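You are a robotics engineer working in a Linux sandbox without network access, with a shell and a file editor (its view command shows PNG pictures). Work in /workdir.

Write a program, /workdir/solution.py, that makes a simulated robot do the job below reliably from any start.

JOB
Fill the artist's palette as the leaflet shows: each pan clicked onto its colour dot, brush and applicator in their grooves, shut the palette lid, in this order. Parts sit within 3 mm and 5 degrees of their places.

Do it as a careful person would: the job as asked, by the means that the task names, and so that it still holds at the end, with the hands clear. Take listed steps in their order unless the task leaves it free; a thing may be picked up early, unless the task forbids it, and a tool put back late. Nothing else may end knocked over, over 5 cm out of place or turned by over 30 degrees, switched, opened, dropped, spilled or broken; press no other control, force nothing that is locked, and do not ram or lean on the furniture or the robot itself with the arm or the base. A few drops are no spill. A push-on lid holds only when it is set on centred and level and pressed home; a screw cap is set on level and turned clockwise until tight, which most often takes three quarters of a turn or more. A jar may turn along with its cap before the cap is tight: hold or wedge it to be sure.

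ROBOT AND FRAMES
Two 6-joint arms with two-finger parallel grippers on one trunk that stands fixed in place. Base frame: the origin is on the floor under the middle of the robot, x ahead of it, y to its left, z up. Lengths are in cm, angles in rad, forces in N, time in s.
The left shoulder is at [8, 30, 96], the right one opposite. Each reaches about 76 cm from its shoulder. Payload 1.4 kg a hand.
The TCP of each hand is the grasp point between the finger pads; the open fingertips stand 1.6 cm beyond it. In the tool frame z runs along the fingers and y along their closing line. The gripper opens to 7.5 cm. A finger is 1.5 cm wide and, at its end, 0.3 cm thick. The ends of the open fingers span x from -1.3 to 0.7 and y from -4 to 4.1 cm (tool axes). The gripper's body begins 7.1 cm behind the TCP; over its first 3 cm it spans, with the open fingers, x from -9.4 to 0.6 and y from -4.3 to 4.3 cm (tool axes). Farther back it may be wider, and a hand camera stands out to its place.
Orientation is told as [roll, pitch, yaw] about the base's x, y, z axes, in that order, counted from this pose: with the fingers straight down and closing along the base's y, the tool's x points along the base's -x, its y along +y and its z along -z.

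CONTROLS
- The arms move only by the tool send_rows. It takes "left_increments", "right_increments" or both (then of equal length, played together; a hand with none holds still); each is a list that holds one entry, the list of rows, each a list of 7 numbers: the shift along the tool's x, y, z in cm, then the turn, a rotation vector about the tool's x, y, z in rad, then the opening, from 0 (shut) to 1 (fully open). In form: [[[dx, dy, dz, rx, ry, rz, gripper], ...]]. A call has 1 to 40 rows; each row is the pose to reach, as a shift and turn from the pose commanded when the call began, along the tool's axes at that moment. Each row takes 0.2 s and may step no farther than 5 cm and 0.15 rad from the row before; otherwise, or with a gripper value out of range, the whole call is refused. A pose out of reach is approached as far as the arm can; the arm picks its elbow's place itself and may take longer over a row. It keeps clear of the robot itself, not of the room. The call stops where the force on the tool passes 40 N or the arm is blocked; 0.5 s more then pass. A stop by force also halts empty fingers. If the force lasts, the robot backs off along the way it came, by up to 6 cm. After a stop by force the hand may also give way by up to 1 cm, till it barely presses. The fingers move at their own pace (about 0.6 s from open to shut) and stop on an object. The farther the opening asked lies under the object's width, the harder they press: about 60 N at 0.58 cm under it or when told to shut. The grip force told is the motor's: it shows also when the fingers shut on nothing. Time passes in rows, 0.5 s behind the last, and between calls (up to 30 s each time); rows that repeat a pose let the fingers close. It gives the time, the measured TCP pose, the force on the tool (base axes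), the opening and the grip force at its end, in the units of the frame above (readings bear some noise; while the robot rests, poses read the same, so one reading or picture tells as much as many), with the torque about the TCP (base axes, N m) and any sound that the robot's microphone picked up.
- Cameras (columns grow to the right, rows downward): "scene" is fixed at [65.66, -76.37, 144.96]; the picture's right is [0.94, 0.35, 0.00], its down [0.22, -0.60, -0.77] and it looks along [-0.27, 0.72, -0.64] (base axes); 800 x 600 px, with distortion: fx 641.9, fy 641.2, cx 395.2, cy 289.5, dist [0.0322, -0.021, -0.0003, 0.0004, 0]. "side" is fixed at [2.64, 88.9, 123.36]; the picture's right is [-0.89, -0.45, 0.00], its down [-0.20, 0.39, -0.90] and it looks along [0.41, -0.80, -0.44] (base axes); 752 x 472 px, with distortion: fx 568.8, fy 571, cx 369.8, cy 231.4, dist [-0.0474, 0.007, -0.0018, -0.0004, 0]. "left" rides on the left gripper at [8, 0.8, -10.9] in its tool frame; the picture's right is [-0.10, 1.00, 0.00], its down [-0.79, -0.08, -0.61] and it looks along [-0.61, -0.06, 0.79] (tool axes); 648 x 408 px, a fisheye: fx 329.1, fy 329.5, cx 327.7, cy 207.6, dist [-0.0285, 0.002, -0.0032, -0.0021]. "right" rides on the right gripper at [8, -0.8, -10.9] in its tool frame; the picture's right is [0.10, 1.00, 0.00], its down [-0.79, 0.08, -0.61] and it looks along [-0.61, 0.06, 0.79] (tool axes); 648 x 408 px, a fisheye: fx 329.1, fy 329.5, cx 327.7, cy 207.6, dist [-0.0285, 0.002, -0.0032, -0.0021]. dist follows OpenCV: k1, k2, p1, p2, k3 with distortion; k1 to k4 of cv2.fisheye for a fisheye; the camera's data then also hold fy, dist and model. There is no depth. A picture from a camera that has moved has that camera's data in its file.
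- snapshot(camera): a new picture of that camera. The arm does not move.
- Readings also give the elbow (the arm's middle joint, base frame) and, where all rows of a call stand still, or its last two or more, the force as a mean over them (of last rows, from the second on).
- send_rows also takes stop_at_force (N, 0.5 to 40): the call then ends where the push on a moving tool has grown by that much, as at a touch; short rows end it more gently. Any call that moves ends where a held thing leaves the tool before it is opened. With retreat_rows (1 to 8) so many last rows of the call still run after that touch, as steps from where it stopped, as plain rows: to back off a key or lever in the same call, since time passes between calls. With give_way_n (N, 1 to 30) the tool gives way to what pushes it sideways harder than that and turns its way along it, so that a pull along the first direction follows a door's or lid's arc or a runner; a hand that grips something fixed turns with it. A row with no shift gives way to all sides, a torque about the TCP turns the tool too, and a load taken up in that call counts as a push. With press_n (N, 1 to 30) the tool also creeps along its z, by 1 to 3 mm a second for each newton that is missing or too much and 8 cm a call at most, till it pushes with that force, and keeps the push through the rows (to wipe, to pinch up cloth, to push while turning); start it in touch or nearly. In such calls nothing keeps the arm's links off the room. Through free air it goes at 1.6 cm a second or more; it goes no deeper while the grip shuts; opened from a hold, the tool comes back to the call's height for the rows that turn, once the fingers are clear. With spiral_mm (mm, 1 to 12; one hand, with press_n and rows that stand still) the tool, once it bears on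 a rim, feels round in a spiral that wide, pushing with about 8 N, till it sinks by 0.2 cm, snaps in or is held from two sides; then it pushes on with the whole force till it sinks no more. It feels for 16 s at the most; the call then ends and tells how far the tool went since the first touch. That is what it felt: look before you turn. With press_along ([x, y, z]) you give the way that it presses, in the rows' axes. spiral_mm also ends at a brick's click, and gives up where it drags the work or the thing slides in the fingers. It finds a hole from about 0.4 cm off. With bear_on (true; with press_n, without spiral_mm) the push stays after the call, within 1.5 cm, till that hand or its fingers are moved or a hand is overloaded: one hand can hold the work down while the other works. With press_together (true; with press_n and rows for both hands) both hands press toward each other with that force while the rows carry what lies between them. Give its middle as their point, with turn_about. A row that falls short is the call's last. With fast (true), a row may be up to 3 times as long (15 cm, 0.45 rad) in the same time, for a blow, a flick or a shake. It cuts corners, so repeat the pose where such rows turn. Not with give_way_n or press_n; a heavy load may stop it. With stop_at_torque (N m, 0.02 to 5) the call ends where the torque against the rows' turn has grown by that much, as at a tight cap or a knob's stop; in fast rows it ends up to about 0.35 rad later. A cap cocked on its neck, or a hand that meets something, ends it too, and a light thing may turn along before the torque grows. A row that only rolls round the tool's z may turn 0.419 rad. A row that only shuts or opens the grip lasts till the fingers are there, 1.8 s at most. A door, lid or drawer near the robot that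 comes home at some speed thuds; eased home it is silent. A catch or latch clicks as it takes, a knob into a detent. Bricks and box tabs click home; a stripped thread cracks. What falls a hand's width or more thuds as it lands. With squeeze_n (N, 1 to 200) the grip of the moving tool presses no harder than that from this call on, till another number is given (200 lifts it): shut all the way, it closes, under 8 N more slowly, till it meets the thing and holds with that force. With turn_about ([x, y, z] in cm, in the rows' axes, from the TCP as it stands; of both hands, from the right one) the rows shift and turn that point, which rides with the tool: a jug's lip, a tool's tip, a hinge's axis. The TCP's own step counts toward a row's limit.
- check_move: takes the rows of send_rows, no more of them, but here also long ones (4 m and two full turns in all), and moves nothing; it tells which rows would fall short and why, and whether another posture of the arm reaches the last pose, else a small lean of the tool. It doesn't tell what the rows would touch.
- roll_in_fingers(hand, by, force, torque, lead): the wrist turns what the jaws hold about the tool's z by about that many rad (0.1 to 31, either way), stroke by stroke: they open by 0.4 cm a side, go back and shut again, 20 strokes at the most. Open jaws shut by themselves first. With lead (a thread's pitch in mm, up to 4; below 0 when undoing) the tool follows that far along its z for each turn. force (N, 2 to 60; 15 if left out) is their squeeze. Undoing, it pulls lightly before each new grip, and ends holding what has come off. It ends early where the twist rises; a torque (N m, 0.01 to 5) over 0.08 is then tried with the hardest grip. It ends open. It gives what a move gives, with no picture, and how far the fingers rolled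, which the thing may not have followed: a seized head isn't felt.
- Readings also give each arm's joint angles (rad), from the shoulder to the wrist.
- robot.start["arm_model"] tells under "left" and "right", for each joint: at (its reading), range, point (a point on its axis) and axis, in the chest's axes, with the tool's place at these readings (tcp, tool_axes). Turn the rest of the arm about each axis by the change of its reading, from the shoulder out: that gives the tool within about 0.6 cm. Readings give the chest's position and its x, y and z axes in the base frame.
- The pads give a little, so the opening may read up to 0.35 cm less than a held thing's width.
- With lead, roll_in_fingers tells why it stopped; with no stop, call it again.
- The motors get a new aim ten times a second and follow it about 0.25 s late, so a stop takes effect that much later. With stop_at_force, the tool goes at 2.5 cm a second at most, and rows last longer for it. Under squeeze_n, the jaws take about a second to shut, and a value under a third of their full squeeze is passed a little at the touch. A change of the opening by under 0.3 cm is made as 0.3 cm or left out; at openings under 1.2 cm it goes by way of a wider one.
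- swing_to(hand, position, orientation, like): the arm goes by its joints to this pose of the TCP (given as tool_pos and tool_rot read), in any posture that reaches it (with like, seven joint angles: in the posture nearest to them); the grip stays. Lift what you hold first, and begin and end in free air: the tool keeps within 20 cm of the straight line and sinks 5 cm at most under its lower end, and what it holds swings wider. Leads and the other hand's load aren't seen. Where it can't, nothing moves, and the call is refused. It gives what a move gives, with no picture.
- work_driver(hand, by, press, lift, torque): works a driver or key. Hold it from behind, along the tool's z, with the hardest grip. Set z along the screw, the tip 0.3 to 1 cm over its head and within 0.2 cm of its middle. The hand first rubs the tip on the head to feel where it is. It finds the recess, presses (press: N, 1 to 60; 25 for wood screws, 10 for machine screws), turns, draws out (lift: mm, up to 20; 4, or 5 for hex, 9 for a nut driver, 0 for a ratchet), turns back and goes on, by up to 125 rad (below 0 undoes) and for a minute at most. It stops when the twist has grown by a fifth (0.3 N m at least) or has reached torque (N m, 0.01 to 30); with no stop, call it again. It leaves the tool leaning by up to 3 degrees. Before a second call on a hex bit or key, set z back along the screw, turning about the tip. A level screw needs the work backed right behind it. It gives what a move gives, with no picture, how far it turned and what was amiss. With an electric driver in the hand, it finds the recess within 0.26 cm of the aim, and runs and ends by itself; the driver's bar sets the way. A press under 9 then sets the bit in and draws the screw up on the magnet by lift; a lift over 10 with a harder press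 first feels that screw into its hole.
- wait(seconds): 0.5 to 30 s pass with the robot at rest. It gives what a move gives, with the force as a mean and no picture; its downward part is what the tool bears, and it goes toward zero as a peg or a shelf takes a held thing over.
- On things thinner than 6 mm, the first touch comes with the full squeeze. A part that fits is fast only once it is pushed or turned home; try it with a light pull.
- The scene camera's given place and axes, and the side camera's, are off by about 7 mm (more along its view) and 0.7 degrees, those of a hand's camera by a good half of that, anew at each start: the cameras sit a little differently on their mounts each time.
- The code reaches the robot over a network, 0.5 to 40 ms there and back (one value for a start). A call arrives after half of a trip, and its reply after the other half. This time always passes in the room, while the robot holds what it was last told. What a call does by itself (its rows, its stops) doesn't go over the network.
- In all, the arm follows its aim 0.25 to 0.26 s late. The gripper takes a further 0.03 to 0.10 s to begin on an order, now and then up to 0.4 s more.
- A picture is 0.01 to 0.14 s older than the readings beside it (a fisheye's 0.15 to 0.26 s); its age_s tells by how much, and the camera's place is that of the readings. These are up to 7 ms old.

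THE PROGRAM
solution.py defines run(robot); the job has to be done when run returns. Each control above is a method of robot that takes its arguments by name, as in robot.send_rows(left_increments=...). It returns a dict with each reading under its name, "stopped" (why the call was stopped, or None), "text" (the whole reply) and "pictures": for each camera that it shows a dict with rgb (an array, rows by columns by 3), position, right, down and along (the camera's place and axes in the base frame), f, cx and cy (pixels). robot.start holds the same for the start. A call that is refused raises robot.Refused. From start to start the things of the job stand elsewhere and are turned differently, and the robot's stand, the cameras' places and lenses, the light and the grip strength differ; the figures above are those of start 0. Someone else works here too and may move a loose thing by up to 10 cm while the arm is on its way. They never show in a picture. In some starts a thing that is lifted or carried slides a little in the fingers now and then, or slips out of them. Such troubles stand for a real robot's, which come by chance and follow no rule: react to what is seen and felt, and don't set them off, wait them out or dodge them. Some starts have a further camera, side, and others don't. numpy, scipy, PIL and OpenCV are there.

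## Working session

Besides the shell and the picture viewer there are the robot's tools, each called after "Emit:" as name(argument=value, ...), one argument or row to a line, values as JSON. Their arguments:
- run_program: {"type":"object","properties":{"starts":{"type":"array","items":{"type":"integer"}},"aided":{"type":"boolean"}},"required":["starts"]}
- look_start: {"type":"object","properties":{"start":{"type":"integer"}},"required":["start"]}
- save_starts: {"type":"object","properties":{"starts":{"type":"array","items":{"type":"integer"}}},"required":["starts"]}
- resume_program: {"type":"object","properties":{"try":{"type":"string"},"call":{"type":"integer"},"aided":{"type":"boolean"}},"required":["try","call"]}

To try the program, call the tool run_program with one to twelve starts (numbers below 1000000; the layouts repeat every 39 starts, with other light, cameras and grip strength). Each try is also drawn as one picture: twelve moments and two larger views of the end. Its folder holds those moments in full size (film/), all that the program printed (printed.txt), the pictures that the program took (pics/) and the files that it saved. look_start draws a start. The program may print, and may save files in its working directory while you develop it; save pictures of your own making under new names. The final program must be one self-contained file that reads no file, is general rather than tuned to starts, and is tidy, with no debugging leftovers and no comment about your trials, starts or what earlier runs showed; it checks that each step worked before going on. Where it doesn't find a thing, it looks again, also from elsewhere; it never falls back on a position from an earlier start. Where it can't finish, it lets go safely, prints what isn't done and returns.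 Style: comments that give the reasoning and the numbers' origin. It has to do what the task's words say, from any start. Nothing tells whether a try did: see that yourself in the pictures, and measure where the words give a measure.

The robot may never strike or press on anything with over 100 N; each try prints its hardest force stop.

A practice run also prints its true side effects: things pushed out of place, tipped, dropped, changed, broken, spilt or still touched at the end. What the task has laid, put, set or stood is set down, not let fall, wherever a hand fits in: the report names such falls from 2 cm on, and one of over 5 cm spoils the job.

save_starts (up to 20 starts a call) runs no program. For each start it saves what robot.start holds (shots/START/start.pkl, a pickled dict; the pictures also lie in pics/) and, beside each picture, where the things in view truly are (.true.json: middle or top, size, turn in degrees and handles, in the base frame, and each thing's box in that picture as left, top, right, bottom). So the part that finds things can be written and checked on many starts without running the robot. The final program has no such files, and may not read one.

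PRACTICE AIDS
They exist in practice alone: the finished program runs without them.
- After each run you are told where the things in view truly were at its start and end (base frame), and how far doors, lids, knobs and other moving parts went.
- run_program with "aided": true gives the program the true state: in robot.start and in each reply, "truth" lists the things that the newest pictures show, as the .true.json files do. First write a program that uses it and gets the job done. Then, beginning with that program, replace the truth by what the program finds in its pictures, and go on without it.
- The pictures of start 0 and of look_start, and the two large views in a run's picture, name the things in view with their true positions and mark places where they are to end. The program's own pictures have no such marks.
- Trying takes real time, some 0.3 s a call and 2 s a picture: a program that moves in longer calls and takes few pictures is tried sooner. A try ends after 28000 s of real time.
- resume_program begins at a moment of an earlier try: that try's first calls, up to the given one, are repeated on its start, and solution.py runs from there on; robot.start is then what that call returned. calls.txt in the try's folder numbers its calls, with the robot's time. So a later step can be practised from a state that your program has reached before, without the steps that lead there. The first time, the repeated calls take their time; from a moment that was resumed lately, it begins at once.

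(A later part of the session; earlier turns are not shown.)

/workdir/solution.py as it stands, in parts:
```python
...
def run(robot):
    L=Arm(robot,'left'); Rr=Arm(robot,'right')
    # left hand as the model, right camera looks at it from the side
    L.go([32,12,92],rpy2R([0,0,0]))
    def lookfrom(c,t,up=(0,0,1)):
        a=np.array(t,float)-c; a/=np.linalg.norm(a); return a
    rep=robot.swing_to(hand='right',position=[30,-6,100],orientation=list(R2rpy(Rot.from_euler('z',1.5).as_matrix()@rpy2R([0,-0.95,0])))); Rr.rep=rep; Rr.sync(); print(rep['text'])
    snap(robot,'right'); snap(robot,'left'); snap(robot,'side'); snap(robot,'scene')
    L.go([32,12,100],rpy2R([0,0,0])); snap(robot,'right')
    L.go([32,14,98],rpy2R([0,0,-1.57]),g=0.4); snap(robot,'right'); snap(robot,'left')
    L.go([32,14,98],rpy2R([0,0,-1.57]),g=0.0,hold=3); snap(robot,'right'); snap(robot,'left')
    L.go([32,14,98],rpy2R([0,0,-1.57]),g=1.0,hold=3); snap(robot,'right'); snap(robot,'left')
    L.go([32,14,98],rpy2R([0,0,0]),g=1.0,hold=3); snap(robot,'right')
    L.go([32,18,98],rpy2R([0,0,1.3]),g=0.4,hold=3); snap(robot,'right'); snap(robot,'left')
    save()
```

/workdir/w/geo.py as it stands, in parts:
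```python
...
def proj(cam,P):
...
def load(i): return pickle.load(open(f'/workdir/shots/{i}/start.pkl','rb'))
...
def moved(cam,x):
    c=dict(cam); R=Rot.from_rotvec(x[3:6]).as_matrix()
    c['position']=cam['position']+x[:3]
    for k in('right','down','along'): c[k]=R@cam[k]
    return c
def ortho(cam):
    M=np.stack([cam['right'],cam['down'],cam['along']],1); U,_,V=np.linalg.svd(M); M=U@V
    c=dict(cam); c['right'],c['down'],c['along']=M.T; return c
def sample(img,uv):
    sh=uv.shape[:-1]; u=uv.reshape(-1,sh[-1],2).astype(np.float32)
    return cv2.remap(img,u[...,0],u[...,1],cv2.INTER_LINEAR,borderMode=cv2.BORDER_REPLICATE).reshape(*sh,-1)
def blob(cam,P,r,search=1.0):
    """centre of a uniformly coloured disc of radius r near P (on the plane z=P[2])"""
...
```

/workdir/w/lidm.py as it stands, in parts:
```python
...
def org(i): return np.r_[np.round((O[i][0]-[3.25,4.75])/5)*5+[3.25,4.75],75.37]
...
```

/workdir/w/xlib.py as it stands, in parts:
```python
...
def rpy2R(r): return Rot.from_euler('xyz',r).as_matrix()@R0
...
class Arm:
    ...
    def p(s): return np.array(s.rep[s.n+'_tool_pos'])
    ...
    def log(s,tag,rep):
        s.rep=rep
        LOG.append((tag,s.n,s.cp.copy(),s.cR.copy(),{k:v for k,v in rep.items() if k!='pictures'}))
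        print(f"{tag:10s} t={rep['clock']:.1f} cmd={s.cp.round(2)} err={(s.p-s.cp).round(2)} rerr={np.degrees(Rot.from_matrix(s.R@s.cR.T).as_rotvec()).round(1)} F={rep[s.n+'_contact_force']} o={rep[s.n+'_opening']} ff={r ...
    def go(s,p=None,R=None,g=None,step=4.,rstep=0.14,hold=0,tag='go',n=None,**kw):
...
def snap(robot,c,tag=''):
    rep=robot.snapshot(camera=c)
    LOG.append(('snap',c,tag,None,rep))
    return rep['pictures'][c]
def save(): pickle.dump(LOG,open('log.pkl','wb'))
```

View /workdir/w/m0.png

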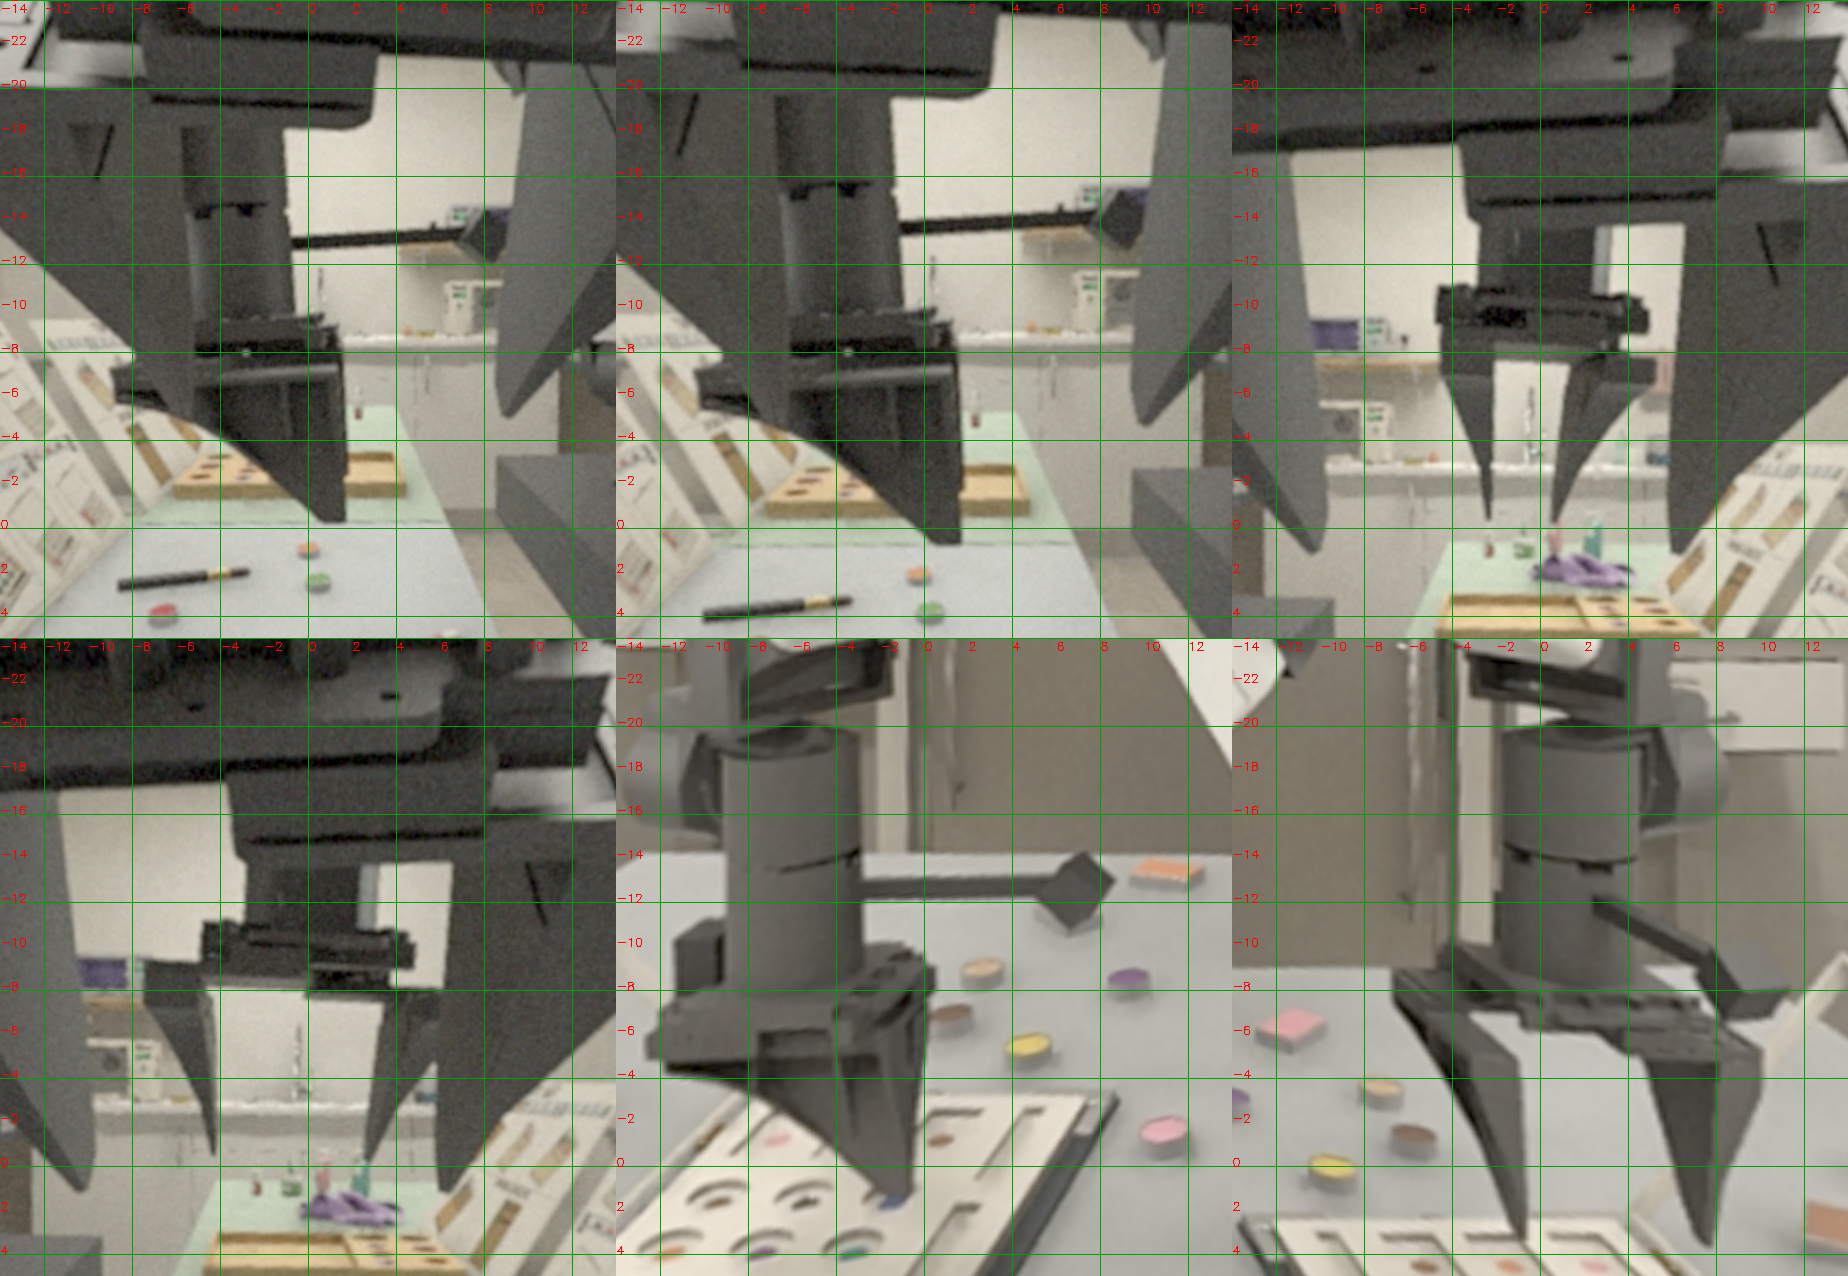

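```bash
cd /workdir; mkdir -p w/src; cat > w/kin0.py <<'E'
import numpy as np
def rot(axis,a):
    a=np.asarray(a,float); c,s=np.cos(a),np.sin(a); M=np.zeros(a.shape+(3,3)); i,j=(axis+1)%3,(axis+2)%3
    M[...,axis,axis]=1; M[...,i,i]=M[...,j,j]=c; M[...,j,i]=s; M[...,i,j]=-s
    return M
DOWN=np.diag([-1.,1,-1])
def att(yaw,tilt=0.,roll=0.): return rot(2,yaw)@rot(1,-np.asarray(tilt))@rot(0,roll)@DOWN
WR=np.array([-4.4,0,-16.63])
LO=np.array([-2.5,-1.5,0.5,-1.536,-1.536,-2.059]); HI=np.array([2.5,2.05,3.05,1.536,1.536,2.059])
def fk(q,base):
    q=np.asarray(q); h=q[...,0]; a1=q[...,1]; a2=a1+q[...,2]-.24; a3=a1+q[...,2]+q[...,3]
    r=2+26.4*np.sin(a1)+25.22*np.sin(a2)+7.4*np.sin(a3); z=26.4*np.cos(a1)+25.22*np.cos(a2)+7.4*np.cos(a3)
    R=rot(2,h)@rot(1,a3)@rot(0,q[...,4])@rot(2,q[...,5])
    return base+np.stack([r*np.cos(h),r*np.sin(h),z],-1)-R@WR,R
def ik(p,R,base):
    W=p+R@WR-base; h=np.arctan2(W[...,1],W[...,0]); M=rot(2,-h)@R
    a3=np.arctan2(M[...,0,2],M[...,2,2])%(2*np.pi); b=-np.arcsin(np.clip(M[...,1,2],-1,1)); c=np.arctan2(M[...,1,0],M[...,1,1])
    r=np.hypot(W[...,0],W[...,1])-2-7.4*np.sin(a3); z=W[...,2]-7.4*np.cos(a3)
    e=np.arccos(np.clip((r*r+z*z-26.4**2-25.22**2)/(2*26.4*25.22),-1,1))
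    a1=np.arctan2(r,z)-np.arctan2(25.22*np.sin(e),26.4+25.22*np.cos(e))
    return np.stack([h,a1,e+.24,a3-a1-e-.24,b,c],-1)
BASE={'left':np.array([6.,30,96]),'right':np.array([6.,-30,96])}
E
cat > w/x3.py <<'E'
HAND=np.array([[0,4,1.6],[0,-4,1.6],[-9.6,6,-4.5],[-9.6,-6,-4.5],[-9.6,0,-4.5],[.7,6.5,-5],[.7,-6.5,-5],[-9.4,5,-9],[-9.4,-5,-9],[9,0,-12],[10.7,0,-12],[9,0,-10],[-7.3,0,-16],[-12,0,-17],[-4.4,7,-17],[-4.4,-7,-17]])
def clear(p,R,o):
    P=(p[...,None,:]+np.einsum('...ij,kj->...ki',R,HAND))
    Q=P-o; lid=((7.3-Q[...,0])*.766+Q[...,2]*.643)
    lid=np.maximum(lid,np.maximum(-22.3-Q[...,1],(Q[...,0]-7.3)*.643+Q[...,2]*.766-18.5))
    lf=np.maximum((13.5-Q[...,0])*.906+(Q[...,2]+1.3)*.423,-5-Q[...,1])
    beam=np.maximum(P[...,0]-15,P[...,2]-90)
    return np.minimum(np.minimum(lid,lf),np.minimum(beam,Q[...,2]+0.5)).min(-1)
def run(robot):
    import json
    o=np.array(ORG[tuple(np.round(robot.start['pictures']['scene']['position'],1))])
    rng=np.random.default_rng(int(o[0]+o[1]))
    A={n:Arm(robot,n) for n in('left','right')}
    def park(n):
        s=1 if n=='left' else -1
        A[n].go(A[n].cp+[0,0,max(0,95-A[n].cp[2])]); A[n].go([30,s*38,99],att(0.))
    park('left'); park('right')
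    for n,s in(('left',1),('right',-1)):
        a=A[n]; cur=np.array([30,s*38,99,0,0.]); k=0
        while k<30:
            if k<22: t=np.r_[o+[rng.uniform(-12,5),rng.uniform(-22,4),rng.uniform(4.5,14)],rng.uniform(-2,2),rng.uniform(-.1,.5)]
            else: t=np.r_[o+[rng.uniform(-18,12),(rng.uniform(10,35) if s>0 else rng.uniform(-55,-28)),rng.uniform(6,14)],rng.uniform(-2,2),rng.uniform(-.1,.4)]
            N=int(max(np.linalg.norm(t[:3]-cur[:3])/3.5,np.linalg.norm(t[3:]-cur[3:])/.12))+1
            if N>38: continue
            W=np.linspace(cur,t,N+1)[1:]; R=att(W[:,3],W[:,4]); q=ik(W[:,:3],R,BASE[n])
            if (q<LO+.08).any() or (q>HI-.08).any() or clear(W[:,:3],R,o).min()<2.5: continue
            rows=[[*map(float,a.cR.T@(w[:3]-a.cp)),*map(float,Rot.from_matrix(a.cR.T@r).as_rotvec()),1.0 if k%2 else 0.45] for w,r in zip(W,R)]
            rep=robot.send_rows(**{n+'_increments':[rows+rows[-1:]*3]}); a.cp,a.cR=W[-1,:3],R[-1]; a.log('cal',rep)
            snap(robot,n,k); cur=t; k+=1
            if rep['stopped']: save(); return
        a.go(a.cp+[-3,0,5]); a.go([30,s*38,99],att(0.))
    save()
E
python3 - <<'E'
import sys; sys.path.insert(0,'w')
from lidm import *
ORG={tuple(float(v) for v in np.round(load(i)['pictures']['scene']['position'],1)):org(i).tolist() for i in range(40)}
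open('w/org.py','w').write('ORG='+repr(ORG)+'\n')
E
cat w/xlib.py w/kin0.py w/org.py w/x3.py > solution.py
```

```text
(no output)
```

Emit:
run_program(
  starts=[0,9,22],
)

```text
start 0: the program ran to its end; ended at 214 s after 128 calls; force stops 0; side effects: none; picture: runs/005_start0/film.png
truly, at the start (base frame, cm): palette brush middle [47.9, 39.2, 74.6], turned 166.0 degrees; shadow applicator middle [25.7, 26.2, 74.5], turned -30.0 degrees; cream eye shadow pan middle [54.8, 21.8, 74.5], turned 30.0 degrees; beige eye shadow pan middle [44.7, -24.5, 74.5], turned -179.0 degrees; orange eye shadow pan middle [36.1, 46.2, 74.5], turned -142.0 degrees; brown eye shadow pan middle [44.2, -18.0, 74.5], turned -25.0 degrees; pink eye shadow pan middle [27.8, -4.7, 74.5], turned -124.0 degrees; red eye shadow pan middle [47.8, 31.6, 74.5], turned -156.0 degrees; purple eye shadow pan middle [35.1, -23.2, 74.5], turned 54.0 degrees; black eye shadow pan middle [44.2, 24.3, 74.5], turned 49.0 degrees; yellow eye shadow pan middle [38.2, -14.1, 74.5], turned -132.0 degrees; green eye shadow pan middle [34.6, 37.9, 74.5], turned -54.0 degrees; teal eye shadow pan middle [68.5, -14.7, 74.5], turned -40.0 degrees; blue eye shadow pan middle [25.2, 18.4, 74.5], turned 97.0 degrees; pink blusher pan middle [42.5, -34.2, 74.5], turned 136.0 degrees; orange blusher pan middle [37.7, -41.5, 74.5], turned -16.0 degrees
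truly, at the end (base frame, cm): palette brush middle [47.9, 39.2, 74.6], turned 166.0 degrees; shadow applicator middle [25.7, 26.2, 74.5], turned -30.0 degrees; cream eye shadow pan middle [54.8, 21.8, 74.5], turned 30.0 degrees; beige eye shadow pan middle [44.7, -24.5, 74.5], turned -179.0 degrees; orange eye shadow pan middle [36.1, 46.2, 74.5], turned -142.0 degrees; brown eye shadow pan middle [44.2, -18.0, 74.5], turned -25.0 degrees; pink eye shadow pan middle [27.8, -4.7, 74.5], turned -124.0 degrees; red eye shadow pan middle [47.8, 31.6, 74.5], turned -156.0 degrees; purple eye shadow pan middle [35.1, -23.2, 74.5], turned 54.0 degrees; black eye shadow pan middle [44.2, 24.3, 74.5], turned 49.0 degrees; yellow eye shadow pan middle [38.2, -14.1, 74.5], turned -132.0 degrees; green eye shadow pan middle [34.6, 37.9, 74.5], turned -54.0 degrees; teal eye shadow pan middle [68.5, -14.7, 74.5], turned -40.0 degrees; blue eye shadow pan middle [25.2, 18.4, 74.5], turned 97.0 degrees; pink blusher pan middle [42.5, -34.2, 74.5], turned 136.0 degrees; orange blusher pan middle [37.7, -41.5, 74.5], turned -16.0 degrees
  8.52 85.46] err=[0.21 0.   0.23] rerr=[ 0.2 -0.2 -0.3] F=[-1.4, -1.9, -0.4] o=3.33 ff=0.0 stop=None pics=[]
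cal        t=155.9 cmd=[34.9   0.14 85.18] err=[0.06 0.05 0.16] rerr=[-0.1 -0.2 -0.2] F=[-1.9, -2.1, -0.9] o=7.47 ff=0.1 stop=None pics=[]
cal        t=160.1 cmd=[37.33 -4.14 80.56] err=[ 0.    0.15 -0.13] rerr=[-0.1  0.3  0.3] F=[1.7, 0.8, 0.0] o=3.4 ff=0.1 stop=None pics=[]
cal        t=165.2 cmd=[43.3   9.17 85.89] err=[ 0.01 -0.06  0.24] rerr=[ 0.3 -0.3 -0.4] F=[-2.9, -2.8, -0.6] o=7.5 ff=0.1 stop=None pics=[]
cal        t=167.0 cmd=[36.15 13.97 84.48] err=[0.17 0.18 0.19] rerr=[ 0.3 -0.1  0.2] F=[-2.8, -2.8, -0.4] o=3.4 ff=0.0 stop=None pics=[]
cal        t=171.3 cmd=[33.64 13.02 80.32] err=[ 0.13 -0.06  0.22] rerr=[ 0.3 -0.  -0. ] F=[-1.7, -3.1, 0.5] o=7.47 ff=0.1 stop=None pics=[]
cal        t=173.3 cmd=[34.64  2.55 83.84] err=[-0.06  0.03 -0.13] rerr=[-0.5 -0.1 -0.3] F=[0.8, 2.5, 0.1] o=3.4 ff=0.1 stop=None pics=[]
cal        t=175.1 cmd=[35.91 11.85 80.71] err=[ 0.18 -0.06  0.33] rerr=[ 0.4 -0.2 -0.5] F=[-1.3, -3.4, 0.5] o=7.5 ff=0.1 stop=None pics=[]
cal        t=178.1 cmd=[ 44.81 -13.77  89.05] err=[ 0.02 -0.07  0.31] rerr=[ 0.  -0.4 -0.1] F=[-3.0, -1.0, -0.6] o=3.4 ff=0.0 stop=None pics=[]
cal        t=180.0 cmd=[ 44.35 -25.18  85.54] err=[ 0.05  0.09 -0.22] rerr=[-0.3  0.4  0.5] F=[2.5, 0.7, -0.1] o=7.5 ff=0.0 stop=None pics=[]
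cal        t=184.8 cmd=[ 53.01 -27.56  83.36] err=[-0.03  0.11  0.28] rerr=[-0.2 -0.6  0.6] F=[-1.3, -0.4, 0.4] o=3.4 ff=0.1 stop=None pics=[]
cal        t=192.2 cmd=[ 30.45 -21.81  84.44] err=[0.15 0.05 0.01] rerr=[-0.2  0.  -0.4] F=[1.7, 0.1, 0.3] o=7.5 ff=0.0 stop=None pics=[]
cal        t=198.7 cmd=[ 47.12 -22.05  85.36] err=[-0.05  0.06  0.13] rerr=[ 0.2 -0.4  0.3] F=[-2.0, -0.7, -0.1] o=3.38 ff=0.0 stop=None pics=[]
cal        t=202.9 cmd=[ 45.49 -36.73  81.79] err=[ 0.04  0.02 -0.01] rerr=[-0.1 -0.1 -0.3] F=[1.3, 0.5, 0.5] o=7.47 ff=0.0 stop=None pics=[]
cal        t=206.9 cmd=[ 38.08 -32.76  82.98] err=[-0.06  0.06 -0.19] rerr=[0.1 0.  0.5] F=[1.6, -0.1, -0.5] o=3.38 ff=0.1 stop=None pics=[]
cal        t=211.0 cmd=[ 40.54 -36.61  82.72] err=[-0.07 -0.02  0.08] rerr=[-0.  -0.2 -0.4] F=[-2.9, -0.1, -0.9] o=7.5 ff=0.0 stop=None pics=[]
go         t=212.0 cmd=[ 37.54 -36.61  87.72] err=[ 0.3   0.08 -0.24] rerr=[ 0.1 -0.1 -0. ] F=[2.7, -0.5, -1.2] o=7.5 ff=0.1 stop=None pics=[]
go         t=213.5 cmd=[ 30. -38.  99.] err=[ 0.01  0.04 -0.35] rerr=[0.1 0.1 0.7] F=[3.6, -0.3, 1.0] o=7.5 ff=0.3 stop=None pics=[]

start 9: the program ran to its end; ended at 211 s after 128 calls; force stops 0; side effects: none; picture: runs/005_start9/film.png
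truly, at the start (base frame, cm): palette brush middle [44.2, 41.5, 74.6], turned -87.0 degrees; shadow applicator middle [43.8, 29.0, 74.5], turned 8.0 degrees; cream eye shadow pan middle [26.3, 24.7, 74.5], turned -86.0 degrees; beige eye shadow pan middle [47.5, -16.6, 74.5], turned -114.0 degrees; orange eye shadow pan middle [20.3, 17.2, 74.5], turned -58.0 degrees; brown eye shadow pan middle [47.7, -25.8, 74.5], turned 41.0 degrees; pink eye shadow pan middle [35.4, -15.0, 74.5], turned 91.0 degrees; red eye shadow pan middle [34.4, 24.0, 74.5], turned 73.0 degrees; purple eye shadow pan middle [54.3, -17.0, 74.5], turned -99.0 degrees; black eye shadow pan middle [37.7, 34.7, 74.5], turned 146.0 degrees; yellow eye shadow pan middle [52.7, -31.9, 74.5], turned -19.0 degrees; green eye shadow pan middle [29.5, 29.8, 74.5], turned 16.0 degrees; teal eye shadow pan middle [46.5, -34.7, 74.5], turned -127.0 degrees; blue eye shadow pan middle [21.6, 41.1, 74.5], turned -132.0 degrees; pink blusher pan middle [24.9, -23.6, 74.5], turned 34.0 degrees; orange blusher pan middle [28.9, -30.6, 74.5], turned 114.0 degrees
truly, at the end (base frame, cm): palette brush middle [44.2, 41.5, 74.6], turned -87.0 degrees; shadow applicator middle [43.8, 29.0, 74.5], turned 8.0 degrees; cream eye shadow pan middle [26.3, 24.7, 74.5], turned -86.0 degrees; beige eye shadow pan middle [47.5, -16.6, 74.5], turned -114.0 degrees; orange eye shadow pan middle [20.3, 17.2, 74.5], turned -58.0 degrees; brown eye shadow pan middle [47.7, -25.8, 74.5], turned 41.0 degrees; pink eye shadow pan middle [35.4, -15.0, 74.5], turned 91.0 degrees; red eye shadow pan middle [34.4, 24.0, 74.5], turned 73.0 degrees; purple eye shadow pan middle [54.3, -17.0, 74.5], turned -99.0 degrees; black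 eye shadow pan middle [37.7, 34.7, 74.5], turned 146.0 degrees; yellow eye shadow pan middle [52.7, -31.9, 74.5], turned -19.0 degrees; green eye shadow pan middle [29.5, 29.8, 74.5], turned 16.0 degrees; teal eye shadow pan middle [46.5, -34.7, 74.5], turned -127.0 degrees; blue eye shadow pan middle [21.6, 41.1, 74.5], turned -132.0 degrees; pink blusher pan middle [24.9, -23.6, 74.5], turned 34.0 degrees; orange blusher pan middle [28.9, -30.6, 74.5], turned 114.0 degrees
.07] err=[ 0.14  0.03 -0.16] rerr=[-0.2  0.   0.3] F=[1.0, 1.1, -0.7] o=3.4 ff=0.1 stop=None pics=[]
cal        t=156.4 cmd=[29.12  4.52 86.2 ] err=[ 0.16 -0.27  0.12] rerr=[-0.1 -0.4  0.1] F=[-0.5, -1.4, 0.1] o=7.5 ff=0.1 stop=None pics=[]
cal        t=159.4 cmd=[30.75  8.32 87.43] err=[ 0.05 -0.06  0.15] rerr=[ 0.2  0.1 -0.3] F=[0.3, 0.8, 0.6] o=3.4 ff=0.0 stop=None pics=[]
cal        t=161.3 cmd=[30.91 -3.11 82.61] err=[ 0.13  0.22 -0.03] rerr=[-0.   0.5 -0. ] F=[1.7, 3.1, -0.4] o=7.5 ff=0.1 stop=None pics=[]
cal        t=165.7 cmd=[42.67 -6.44 84.38] err=[-0.06  0.01 -0.21] rerr=[-0.4  0.3  0.4] F=[2.2, 1.0, 0.0] o=3.4 ff=0.1 stop=None pics=[]
cal        t=168.8 cmd=[32.2   1.73 85.  ] err=[ 0.06 -0.01 -0.17] rerr=[-0.1  0.5 -0.6] F=[1.2, 1.4, -0.6] o=7.48 ff=0.1 stop=None pics=[]
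cal        t=172.6 cmd=[34.76 -3.29 89.12] err=[-0.04 -0.06 -0.42] rerr=[-0.7  0.1 -0.1] F=[0.0, 1.2, -0.7] o=3.37 ff=0.1 stop=None pics=[]
cal        t=175.3 cmd=[37.2   3.62 85.42] err=[ 0.   -0.09  0.15] rerr=[-0.   0.1  0.2] F=[-0.1, -0.2, -0.3] o=7.5 ff=0.0 stop=None pics=[]
cal        t=178.2 cmd=[ 32.38 -27.28  85.  ] err=[0.26 0.04 0.03] rerr=[-0.4 -0.1  0. ] F=[2.2, 0.6, -0.9] o=3.33 ff=0.1 stop=None pics=[]
cal        t=180.6 cmd=[ 29.93 -36.18  87.38] err=[-0.08  0.04 -0.07] rerr=[-0.1  0.2 -0. ] F=[-0.8, 0.6, -0.9] o=7.48 ff=0.1 stop=None pics=[]
cal        t=186.3 cmd=[ 36.36 -31.    86.58] err=[-0.11  0.01 -0.15] rerr=[-0.3  0.4  0.4] F=[1.5, 0.2, -0.3] o=3.35 ff=0.1 stop=None pics=[]
cal        t=191.4 cmd=[ 38.74 -17.45  82.06] err=[ 0.03 -0.18  0.17] rerr=[-0.1  0.1 -0.5] F=[-0.6, -0.1, 0.1] o=7.5 ff=0.0 stop=None pics=[]
cal        t=195.2 cmd=[ 38.78 -26.02  89.08] err=[-0.06  0.01  0.  ] rerr=[-0.3 -0.1  0.2] F=[-1.8, -0.1, -1.1] o=3.35 ff=0.1 stop=None pics=[]
cal        t=199.1 cmd=[ 24.25 -28.97  88.86] err=[0.31 0.01 0.  ] rerr=[-0.  -0.1 -0.1] F=[2.0, 0.9, 0.4] o=7.48 ff=0.1 stop=None pics=[]
cal        t=201.1 cmd=[ 32.29 -32.94  88.44] err=[-0.14  0.21 -0.04] rerr=[ 0.3 -0.1  0.3] F=[-2.9, 0.2, -0.1] o=3.42 ff=0.0 stop=None pics=[]
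cal        t=206.6 cmd=[ 46.31 -39.99  82.29] err=[-0.03 -0.02  0.08] rerr=[ 0.1 -0.3 -0. ] F=[-2.5, 0.2, 0.4] o=7.46 ff=0.0 stop=None pics=[]
go         t=207.6 cmd=[ 43.31 -39.99  87.29] err=[ 0.42  0.01 -0.22] rerr=[ 0.1 -0.3 -0.1] F=[3.0, -1.1, -0.9] o=7.46 ff=0.0 stop=None pics=[]
go         t=210.9 cmd=[ 30. -38.  99.] err=[-0.04 -0.05 -0.19] rerr=[-0.1  0.4 -0.2] F=[0.5, -1.2, -0.3] o=7.46 ff=0.1 stop=None pics=[]

start 22: the program ran to its end; ended at 219 s after 128 calls; force stops 0; side effects: none; picture: runs/005_start22/film.png
truly, at the start (base frame, cm): palette brush middle [50.5, 30.4, 74.6], turned 19.0 degrees; shadow applicator middle [33.4, 35.1, 74.5], turned -154.0 degrees; cream eye shadow pan middle [27.6, 4.5, 74.5], turned -174.0 degrees; beige eye shadow pan middle [33.1, -1.0, 74.5], turned -4.0 degrees; orange eye shadow pan middle [35.0, 23.7, 74.5], turned 84.0 degrees; brown eye shadow pan middle [29.9, -21.5, 74.5], turned 35.0 degrees; pink eye shadow pan middle [35.9, -18.3, 74.5], turned 103.0 degrees; red eye shadow pan middle [46.1, 24.0, 74.5], turned 132.0 degrees; purple eye shadow pan middle [30.1, -29.2, 74.5], turned 83.0 degrees; black eye shadow pan middle [58.6, 23.0, 74.5], turned -166.0 degrees; yellow eye shadow pan middle [37.2, -42.0, 74.5], turned 5.0 degrees; green eye shadow pan middle [41.8, 47.7, 74.5], turned -72.0 degrees; teal eye shadow pan middle [29.2, 14.1, 74.5], turned -157.0 degrees; blue eye shadow pan middle [36.9, 43.5, 74.5], turned -168.0 degrees; pink blusher pan middle [36.1, -23.3, 74.5], turned -171.0 degrees; orange blusher pan middle [63.9, -5.8, 74.5], turned 126.0 degrees
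truly, at the end (base frame, cm): palette brush middle [50.5, 30.4, 74.6], turned 19.0 degrees; shadow applicator middle [33.4, 35.1, 74.5], turned -154.0 degrees; cream eye shadow pan middle [27.6, 4.5, 74.5], turned -174.0 degrees; beige eye shadow pan middle [33.1, -1.0, 74.5], turned -4.0 degrees; orange eye shadow pan middle [35.0, 23.7, 74.5], turned 84.0 degrees; brown eye shadow pan middle [29.9, -21.5, 74.5], turned 35.0 degrees; pink eye shadow pan middle [35.9, -18.3, 74.5], turned 103.0 degrees; red eye shadow pan middle [46.1, 24.0, 74.5], turned 132.0 degrees; purple eye shadow pan middle [30.1, -29.2, 74.5], turned 83.0 degrees; black eye shadow pan middle [58.6, 23.0, 74.5], turned -166.0 degrees; yellow eye shadow pan middle [37.2, -42.0, 74.5], turned 5.0 degrees; green eye shadow pan middle [41.8, 47.7, 74.5], turned -72.0 degrees; teal eye shadow pan middle [29.2, 14.1, 74.5], turned -157.0 degrees; blue eye shadow pan middle [36.9, 43.5, 74.5], turned -168.0 degrees; pink blusher pan middle [36.1, -23.3, 74.5], turned -171.0 degrees; orange blusher pan middle [63.9, -5.8, 74.5], turned 126.0 degrees
rr=[-0.06  0.05 -0.07] rerr=[0.  0.4 0.3] F=[1.0, 0.6, -0.2] o=3.34 ff=0.1 stop=None pics=[]
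cal        t=166.9 cmd=[45.09 -3.34 86.21] err=[-0.13  0.01  0.13] rerr=[-0.2 -0.4  0.4] F=[-4.1, -2.2, -0.4] o=7.49 ff=0.0 stop=None pics=[]
cal        t=171.9 cmd=[46.64  0.46 86.29] err=[-0.02  0.15  0.21] rerr=[-0.  -0.3 -0.3] F=[-1.7, -1.0, -0.2] o=3.34 ff=0.0 stop=None pics=[]
cal        t=173.8 cmd=[45.07 -3.89 83.59] err=[-0.04  0.18  0.05] rerr=[ 0.2 -0.   0.3] F=[-3.6, -2.0, -0.1] o=7.5 ff=0.1 stop=None pics=[]
cal        t=177.4 cmd=[47.54 -6.49 83.66] err=[-0.14 -0.04 -0.22] rerr=[-0.4  0.4  0.3] F=[3.1, 1.6, 0.1] o=3.34 ff=0.0 stop=None pics=[]
cal        t=182.6 cmd=[37.9   8.71 85.49] err=[ 0.14 -0.07  0.13] rerr=[-0.  -0.3 -0.5] F=[-2.0, -2.1, -0.2] o=7.49 ff=0.0 stop=None pics=[]
cal        t=185.0 cmd=[44.29 13.45 80.28] err=[0.11 0.16 0.2 ] rerr=[ 0.3 -0.3  0.2] F=[-3.0, -4.3, 0.6] o=3.4 ff=0.2 stop=None pics=[]
cal        t=189.0 cmd=[37.69  4.83 87.05] err=[-0.02 -0.01 -0.28] rerr=[-0.5  0.   0.3] F=[1.5, 3.5, -0.1] o=7.46 ff=0.0 stop=None pics=[]
cal        t=192.3 cmd=[ 34.55 -30.24  82.11] err=[ 0.05  0.12 -0.08] rerr=[-0.2  0.1 -0.1] F=[2.0, 0.5, 0.1] o=3.41 ff=0.0 stop=None pics=[]
cal        t=196.1 cmd=[ 50.88 -27.59  86.43] err=[-0.   -0.1   0.13] rerr=[-0.5 -0.2  0.4] F=[-3.3, -0.7, 0.5] o=7.5 ff=0.1 stop=None pics=[]
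cal        t=201.9 cmd=[ 44.4  -19.95  86.04] err=[-0.01 -0.29 -0.12] rerr=[-0.3  0.1 -0.2] F=[2.0, 0.4, -0.9] o=3.34 ff=0.1 stop=None pics=[]
cal        t=204.9 cmd=[ 41.77 -40.02  82.91] err=[ 0.05 -0.07  0.3 ] rerr=[-0.3 -0.1  0.5] F=[-0.1, 0.1, 0.9] o=7.5 ff=0.2 stop=None pics=[]
cal        t=208.1 cmd=[ 42.61 -16.71  85.21] err=[ 0.11 -0.18  0.12] rerr=[-0.1 -0.4 -0.5] F=[-2.1, -0.7, 0.1] o=3.35 ff=0.0 stop=None pics=[]
cal        t=211.6 cmd=[ 45.41 -20.67  84.58] err=[-0.09  0.14  0.1 ] rerr=[ 0.1 -0.1  0.5] F=[-1.5, -0.7, -0.5] o=7.5 ff=0.2 stop=None pics=[]
cal        t=213.8 cmd=[ 43.41 -15.8   84.54] err=[-0.19 -0.08  0.12] rerr=[ 0.3 -0.2 -0.5] F=[-2.6, -0.3, 0.2] o=3.35 ff=0.0 stop=None pics=[]
cal        t=216.4 cmd=[ 31.1  -24.23  88.39] err=[-0.14  0.11 -0.04] rerr=[-0.3  0.6  0.3] F=[2.2, 0.5, -0.1] o=7.5 ff=0.0 stop=None pics=[]
go         t=217.3 cmd=[ 28.1  -24.23  93.39] err=[-0.23  0.04 -0.19] rerr=[-0.2  0.5 -0.1] F=[2.0, -0.1, -1.3] o=7.5 ff=0.1 stop=None pics=[]
go         t=218.7 cmd=[ 30. -38.  99.] err=[-0.08  0.09 -0.07] rerr=[-0.2 -0.2  0.1] F=[-4.1, 1.2, -2.2] o=7.5 ff=0.0 stop=None pics=[]
```

```bash
cd /workdir; cat > w/calA.py <<'E'
import sys; sys.path.insert(0,'w')
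from geo import *; from pal import template,DOT,COL; from lidm import org; from kin0 import *; from xlib import rpy2R
T=pickle.load(open('w/T.pkl','rb'))
def M(c): return np.stack([c['right'],c['down'],c['along']],1)
def setpose(c,p,R):
    c=dict(c); c['position']=p; c['right'],c['down'],c['along']=R.T; return c
def mountof(n):
    s=1 if n=='left' else -1
    p=np.array([8.01,.8*s,-10.97]); a=-p/np.linalg.norm(p)+0; a=np.array([-.61,-.06*s,.79]); a/=np.linalg.norm(a); r=np.array([-.097*s,.995,0]); r-=a*(a@r); r/=np.linalg.norm(r)
    return p,np.stack([r,np.cross(a,r),a],1)
def data(run,n):
    L=pickle.load(open(run+'/log.pkl','rb')); out=[]
    for a,b in zip(L[:-1],L[1:]):
        if b[0]=='snap' and b[1]==n:
            r=a[4]; c=ortho(b[4]['pictures'][n]); out.append(dict(c=c,r=r,p=np.array(r[n+'_tool_pos']),R=rpy2R(r[n+'_tool_rot']),cp=a[2],cR=a[3]))
    return out
def measure(c,o,pans,rng):
    obs=[]; D=np.c_[DOT,np.full(15,-.45)]+o; img=c['rgb'].astype(np.float32)
    for t,Ps,r in(('d',D,.645),('p',pans,1.2)):
        for k,P in enumerate(Ps):
            u=proj(c,P); v=P-c['position']
            if not(15<u[0]<633 and 15<u[1]<393) or np.hypot(u[0]-328,u[1]-208)>310 or -v[2]/np.linalg.norm(v)<(.6 if t=='d' else .45): continue
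            if rng>0:
                g=np.arange(-rng-1.4*r,rng+1.4*r,.15); X,Y=np.meshgrid(g,g,indexing='ij'); S=sample(img,proj(c,P+np.stack([X,Y,0*X],-1)))
                f=np.log(S+12); e=np.log(COL[k]+12); d=f-e; m=d.mean(-1,keepdims=True); sc=np.exp(-((d-m)**2).sum(-1)/.06-m[...,0]**2/.5)
                w=int(1.4*r/.15); x=np.arange(-w,w+1)*.15; K=np.hypot(*np.meshgrid(x,x)); K=(K<r*.9)/(K<r*.9).sum()-(K>r*1.1)/(K>r*1.1).sum()
                m=cv2.matchTemplate(sc.astype(np.float32),K.astype(np.float32),cv2.TM_CCORR); i,j=np.unravel_index(m.argmax(),m.shape)
                if m.max()<.25: continue
                P=P+[g[i+w],g[j+w],0]
            b=blob(c,P,r)
            if b and b[2]<(.03 if t=='d' else .07) and abs(b[1]/r-1)<(.2 if rng>1 else .08) and np.linalg.norm(b[0]-P)<.4: obs.append((t,Ps[k],proj(c,b[0])))
    return obs
if __name__=='__main__':
  res={}
  for st in (0,9,22):
    o=org(st); pans=np.array([T[st][k+' eye shadow pan']['centre'][:2]+[75.1] for k in 'cream beige orange brown pink red purple black yellow green teal blue'.split()])
    for n in('left','right'):
        Ds=data(f'runs/005_start{st}',n)
        for d in Ds:
            c=d['c']
            for rng in (2.5,.6,0):
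                obs=measure(c,o,pans,rng)
                if len(obs)<3: break
                P=np.array([b[1] for b in obs]); U=np.array([b[2] for b in obs]); W=np.array([.12 if b[0]=='d' else .7 for b in obs])[:,None]
                f=least_squares(lambda x:np.r_[((proj(moved(d['c'],x),P)-U)/W).ravel(),x[:3]/1.,x[3:]/.05],np.zeros(6),loss='soft_l1' if rng else 'cauchy',f_scale=3)
                c=moved(d['c'],f.x)
            d['obs']=obs
            if len(obs)>=3:
                d['x']=f.x; d['cov']=np.linalg.inv(f.jac.T@f.jac); e=np.abs(f.fun[:-6]).reshape(-1,2).max(1); d['obs']=[b for b,q in zip(obs,e) if q<5]
            d['c']={k:v for k,v in d['c'].items() if k!='rgb'}
        print(st,n,[len(d['obs']) for d in Ds])
        res[st,n]=Ds
  pickle.dump(res,open('w/calA.pkl','wb'))
E
time python3 w/calA.py
```

```text
0 left [6, 0, 19, 17, 10, 10, 13, 14, 12, 10, 10, 16, 7, 10, 7, 9, 10, 14, 15, 2, 12, 7, 6, 5, 1, 7, 9, 2, 2, 5]
0 right [8, 11, 16, 9, 20, 13, 14, 17, 7, 12, 1, 11, 15, 15, 13, 14, 12, 10, 7, 1, 2, 1, 13, 7, 2, 4, 4, 2, 1, 1]
9 left [18, 11, 2, 12, 12, 8, 8, 9, 10, 14, 6, 11, 13, 11, 5, 10, 7, 14, 4, 11, 10, 11, 2, 5, 7, 0, 7, 2, 5, 1]
9 right [9, 18, 6, 17, 14, 16, 20, 11, 1, 11, 9, 9, 13, 14, 14, 15, 18, 9, 6, 16, 11, 16, 2, 1, 1, 2, 4, 1, 1, 0]
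22 left [10, 2, 13, 12, 8, 2, 10, 15, 15, 12, 16, 16, 8, 1, 6, 12, 12, 5, 11, 16, 5, 1, 2, 1, 1, 1, 2, 1, 2, 8]
22 right [5, 16, 6, 11, 0, 2, 7, 15, 7, 13, 0, 11, 8, 0, 2, 6, 0, 2, 11, 0, 1, 0, 4, 0, 3, 3, 2, 1, 5, 7]
real	1m2.383s
user	1m1.843s
sys	0m0.540s
```

```bash
cd /workdir; cat > w/calB.py <<'E'
import sys; sys.path.insert(0,'w')
from calA import *
res=pickle.load(open('w/calA.pkl','rb'))
def grav(q):
    # rough gravity moments (N m) about the joints
    eps=1e-4
    def U(q):
        a1=q[...,1]; a2=a1+q[...,2]-.24; a3=a1+q[...,2]+q[...,3]; p,R=fk(q,np.zeros(3))
        ze=26.4*np.cos(a1); zw=ze+25.22*np.cos(a2)
        return .0981*(1.3*ze/2+.98*(ze+zw)/2+.47*zw+.4*(zw+7.4*np.cos(a3))+.75*(p+R@[-4,0,-11])[...,2])
    return -np.stack([(U(q+eps*e)-U(q-eps*e))/2/eps for e in np.eye(6)],-1)
np.set_printoptions(linewidth=200,suppress=True,precision=2)
for (st,n),Ds in res.items():
    mp,mR=mountof(n); base=BASE[n]
    for d in Ds: d['q']=ik(d['p'],d['R'],base); d['qc']=ik(d['cp'],d['cR'],base)
    for a,b in zip(Ds[:-1],Ds[1:]): b['dq']=b['q']-a['q']
    Ds[0]['dq']=np.zeros(6)
    G=[d for d in Ds if sum(b[0]=='d' for b in d['obs'])>=6]
    q=np.array([d['q'] for d in G]); tau=grav(q); sg=np.sign([d['dq'] for d in G])
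    Pm=np.array([d['c']['position']+d['x'][:3] for d in G]); Rm=np.array([Rot.from_rotvec(d['x'][3:]).as_matrix()@M(d['c']) for d in G])
    Wh=[np.linalg.inv(np.linalg.cholesky(d['cov']+np.diag([.03]*3+[.001]*3)**2)) for d in G]
    def err(x,mode):
        qq=q+x[:6]+(tau*x[6:12] if mode>0 else 0)+(sg*x[21:27] if mode>1 else 0); p,R=fk(qq,base+x[12:15]*0)
        pc=p+R@(mp+x[15:18]); Rc=R@Rot.from_rotvec(x[18:21]).as_matrix()@mR
        e=np.c_[Pm-pc,Rot.from_matrix(Rm@Rc.transpose(0,2,1)).as_rotvec()]
        return e,e[:,:3]+np.cross(e[:,3:],p-pc)
    pri=np.r_[[.05]*6,[.01]*6,[.1]*3,[.4]*3,[.007]*3,[.01]*6]
    for mode in(0,1,2):
        f=least_squares(lambda x:np.r_[np.concatenate([w@e for w,e in zip(Wh,err(x,mode)[0])]),x/pri],np.zeros(27),loss='soft_l1',f_scale=2)
        e,t=err(f.x,mode); x=f.x
        print(st,n,len(G),mode,'tip mm',10*np.median(np.abs(t),0)*1.48,'rot',np.degrees(np.median(np.abs(e[:,3:]),0)*1.48),'| off',np.degrees(x[:6]),'k',np.degrees(x[7:11]),'bl',np.degrees(x[21:27]),'m',x[15:18],np.degrees(x[18:21]))
E
python3 w/calB.py
```

```text
0 left 18 0 tip mm [1.38 3.77 1.61] rot [0.28 0.22 0.22] | off [ 0.88  2.83 -2.7   2.96 -0.8   0.21] k [0. 0. 0. 0.] bl [0. 0. 0. 0. 0. 0.] m [-0.31 -0.48 -0.22] [-0.1   0.2   0.09]
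0 left 18 1 tip mm [1.44 3.16 1.82] rot [0.36 0.17 0.21] | off [ 0.87  4.67 -4.78  3.16 -0.85  0.21] k [-0.15  0.33  0.97 -0.85] bl [0. 0. 0. 0. 0. 0.] m [-0.26 -0.46 -0.17] [-0.08 -0.01  0.09]
0 left 18 2 tip mm [0.74 2.37 1.54] rot [0.27 0.16 0.19] | off [ 0.77  4.51 -5.57  3.16 -0.86  0.13] k [-0.13  0.47  0.64 -0.03] bl [-0.21  0.04  0.11 -0.02  0.01 -0.11] m [-0.26 -0.44 -0.23] [-0.07  0.02  0.08]
0 right 17 0 tip mm [1.41 2.08 1.13] rot [0.23 0.17 0.14] | off [ 0.48  1.76 -1.72  1.67  2.88 -1.84] k [ 0.  0.  0. -0.] bl [0. 0. 0. 0. 0. 0.] m [-0.16 -0.49 -0.69] [-0.33  0.57  0.06]
0 right 17 1 tip mm [1.56 1.93 0.91] rot [0.14 0.14 0.18] | off [ 0.48  2.71 -2.55  1.7   2.86 -1.85] k [-0.09  0.14  0.73  0.09] bl [0. 0. 0. 0. 0. 0.] m [-0.16 -0.49 -0.63] [-0.21  0.54  0.06]
0 right 17 2 tip mm [0.77 1.47 0.85] rot [0.18 0.1  0.11] | off [ 0.45  2.67 -2.7   1.99  2.87 -1.81] k [-0.08  0.12  0.72  0.19] bl [-0.15  0.04  0.06 -0.03 -0.01  0.02] m [-0.12 -0.5  -0.54] [-0.25  0.52  0.06]
9 left 18 0 tip mm [1.72 2.45 0.86] rot [0.16 0.12 0.15] | off [ 0.22  1.96 -1.82  1.96 -1.31  1.98] k [-0. -0. -0. -0.] bl [0. 0. 0. 0. 0. 0.] m [-0.51  0.69 -0.13] [-0.38  0.54 -0.08]
9 left 18 1 tip mm [1.52 2.13 0.87] rot [0.26 0.15 0.17] | off [ 0.22  2.28 -2.44  2.16 -1.27  1.99] k [-0.05  0.09  1.03 -0.96] bl [0. 0. 0. 0. 0. 0.] m [-0.5   0.7   0.01] [-0.45  0.54 -0.08]
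9 left 18 2 tip mm [0.77 1.12 0.48] rot [0.2  0.15 0.13] | off [ 0.27  2.69 -3.42  2.24 -1.31  1.92] k [-0.07  0.26  0.7   0.03] bl [-0.25  0.11  0.06 -0.05  0.1  -0.02] m [-0.45  0.7  -0.02] [-0.44  0.58 -0.09]
9 right 20 0 tip mm [1.41 1.76 1.6 ] rot [0.14 0.21 0.17] | off [ 1.01 -1.29  2.12 -3.06  0.05  0.24] k [-0.  0.  0. -0.] bl [0. 0. 0. 0. 0. 0.] m [ 0.44 -0.02 -0.49] [-0.01 -0.18  0.  ]
9 right 20 1 tip mm [0.81 1.14 0.56] rot [0.18 0.12 0.18] | off [ 1.02 -3.65  0.92 -2.54  0.1   0.27] k [0.16 0.22 1.05 1.48] bl [0. 0. 0. 0. 0. 0.] m [0.46 0.02 0.01] [-0.05 -0.12 -0.01]
9 right 20 2 tip mm [0.65 1.49 0.6 ] rot [0.21 0.13 0.1 ] | off [ 1.06 -3.44  0.96 -2.62  0.13  0.28] k [0.15 0.22 0.89 1.34] bl [-0.08 -0.02 -0.05 -0.04 -0.05  0.03] m [ 0.46  0.03 -0.06] [-0.06 -0.16 -0.01]
22 left 15 0 tip mm [0.66 1.23 0.78] rot [0.2  0.11 0.11] | off [-0.27  0.51 -0.13  0.11 -1.36  0.02] k [ 0.  0.  0. -0.] bl [0. 0. 0. 0. 0. 0.] m [-0.62 -0.11  0.58] [-0.32  0.08  0.02]
22 left 15 1 tip mm [0.78 1.21 0.63] rot [0.16 0.1  0.12] | off [-0.27  0.85 -0.86 -0.17 -1.37  0.02] k [-0.03  0.19  0.2  -1.3 ] bl [0. 0. 0. 0. 0. 0.] m [-0.64 -0.12  0.46] [-0.33  0.11  0.02]
22 left 15 2 tip mm [0.42 0.79 0.45] rot [0.13 0.09 0.08] | off [-0.25  0.53 -0.97 -0.12 -1.39 -0.03] k [ 0.01  0.18  0.1  -0.59] bl [-0.12 -0.02  0.07  0.    0.05 -0.01] m [-0.59 -0.1   0.43] [-0.31  0.11  0.01]
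22 right 9 0 tip mm [1.39 3.15 0.88] rot [0.14 0.11 0.09] | off [-0.7   2.18 -2.99  3.31  1.04 -1.06] k [ 0. -0. -0.  0.] bl [0. 0. 0. 0. 0. 0.] m [-0.36  0.09  0.58] [-0.09 -0.39 -0.04]
22 right 9 1 tip mm [0.5  1.45 0.83] rot [0.32 0.12 0.09] | off [-0.65  4.73 -4.16  3.71  0.86 -1.02] k [-0.19  0.06  1.21 -1.06] bl [0. 0. 0. 0. 0. 0.] m [-0.29  0.01  0.75] [-0.01 -0.55 -0.02]
22 right 9 2 tip mm [0.7  0.9  0.93] rot [0.22 0.08 0.1 ] | off [-0.73  5.27 -3.08  3.08  0.95 -0.99] k [-0.21 -0.06  0.72 -0.06] bl [-0.17  0.01 -0.02  0.01  0.12 -0.01] m [-0.31  0.03  0.31] [-0.01 -0.47 -0.02]
```

```bash
cd /workdir; sed -i 's/^        print(f"{tag:10s}/        say(f"{tag:10s}/; s/^LOG=\[\]/LOG=[]\ndef say(*a): print(*a,file=open("dev.txt","a"))/' w/xlib.py
cat > w/x4.py <<'E'
def run(robot):
    o=np.array([38.25,14.75,75.4]); off=np.radians([0.22,1.96,-1.82,1.96,-1.31,1.98]); B=BASE['left']
    L=Arm(robot,'left'); Rr=Arm(robot,'right')
    Rr.go([28,-40,100],att(0.))
    def go(p,R,**k):
        p2,R2=fk(ik(o+p,R,B)-off,B); rep=L.go(p2,R2,**k)
        extra={a:b for a,b in rep.items() if 'sound' in a or 'hear' in a}
        if extra: say(extra)
    def corner(a,r=17.85):
        a=np.radians(a); return np.array([7.3-r*np.cos(a)+np.sin(a),-3,r*np.sin(a)+np.cos(a)])
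    R=att(0.,.15)
    def hook(a,gap=0): return corner(a)+[gap,0,0]-R@[.65,0,-.4]
    go(np.array([5,-3,22.]),R,g=0)
    go(hook(130,1.5)+[0,0,5],R); go(hook(130,1.5),R); snap(robot,'side')
    for a in (130,124,118,112,106,100): go(hook(a),R,step=1,tag=f'a{a}')
    snap(robot,'side'); go(hook(100,3),R); robot.wait(seconds=2); snap(robot,'side')
    for a in (100,94,88,82,76,70): go(hook(a),R,step=1,tag=f'a{a}')
    snap(robot,'side'); go(hook(70,3)+[0,0,2],R); robot.wait(seconds=2); snap(robot,'side');snap(robot,'scene')
    for a in (70,62,54,46,38,30): go(corner(a,15.5)-R@[.65,0,1.6],R,step=1,tag=f'a{a}')
    snap(robot,'side'); go(corner(30,15.5)+[0,0,5],R); robot.wait(seconds=2); snap(robot,'side');snap(robot,'scene'); snap(robot,'left')
    for a in (22,14,8): go(corner(a,15.5)-R@[.65,0,1.6],R,step=1,tag=f'a{a}')
    go(corner(8,15.5)+[0,0,7],R); snap(robot,'side'); snap(robot,'left')
    save()
E
cat w/xlib.py w/kin0.py w/x4.py > solution.py
```

```text
(no output)
```

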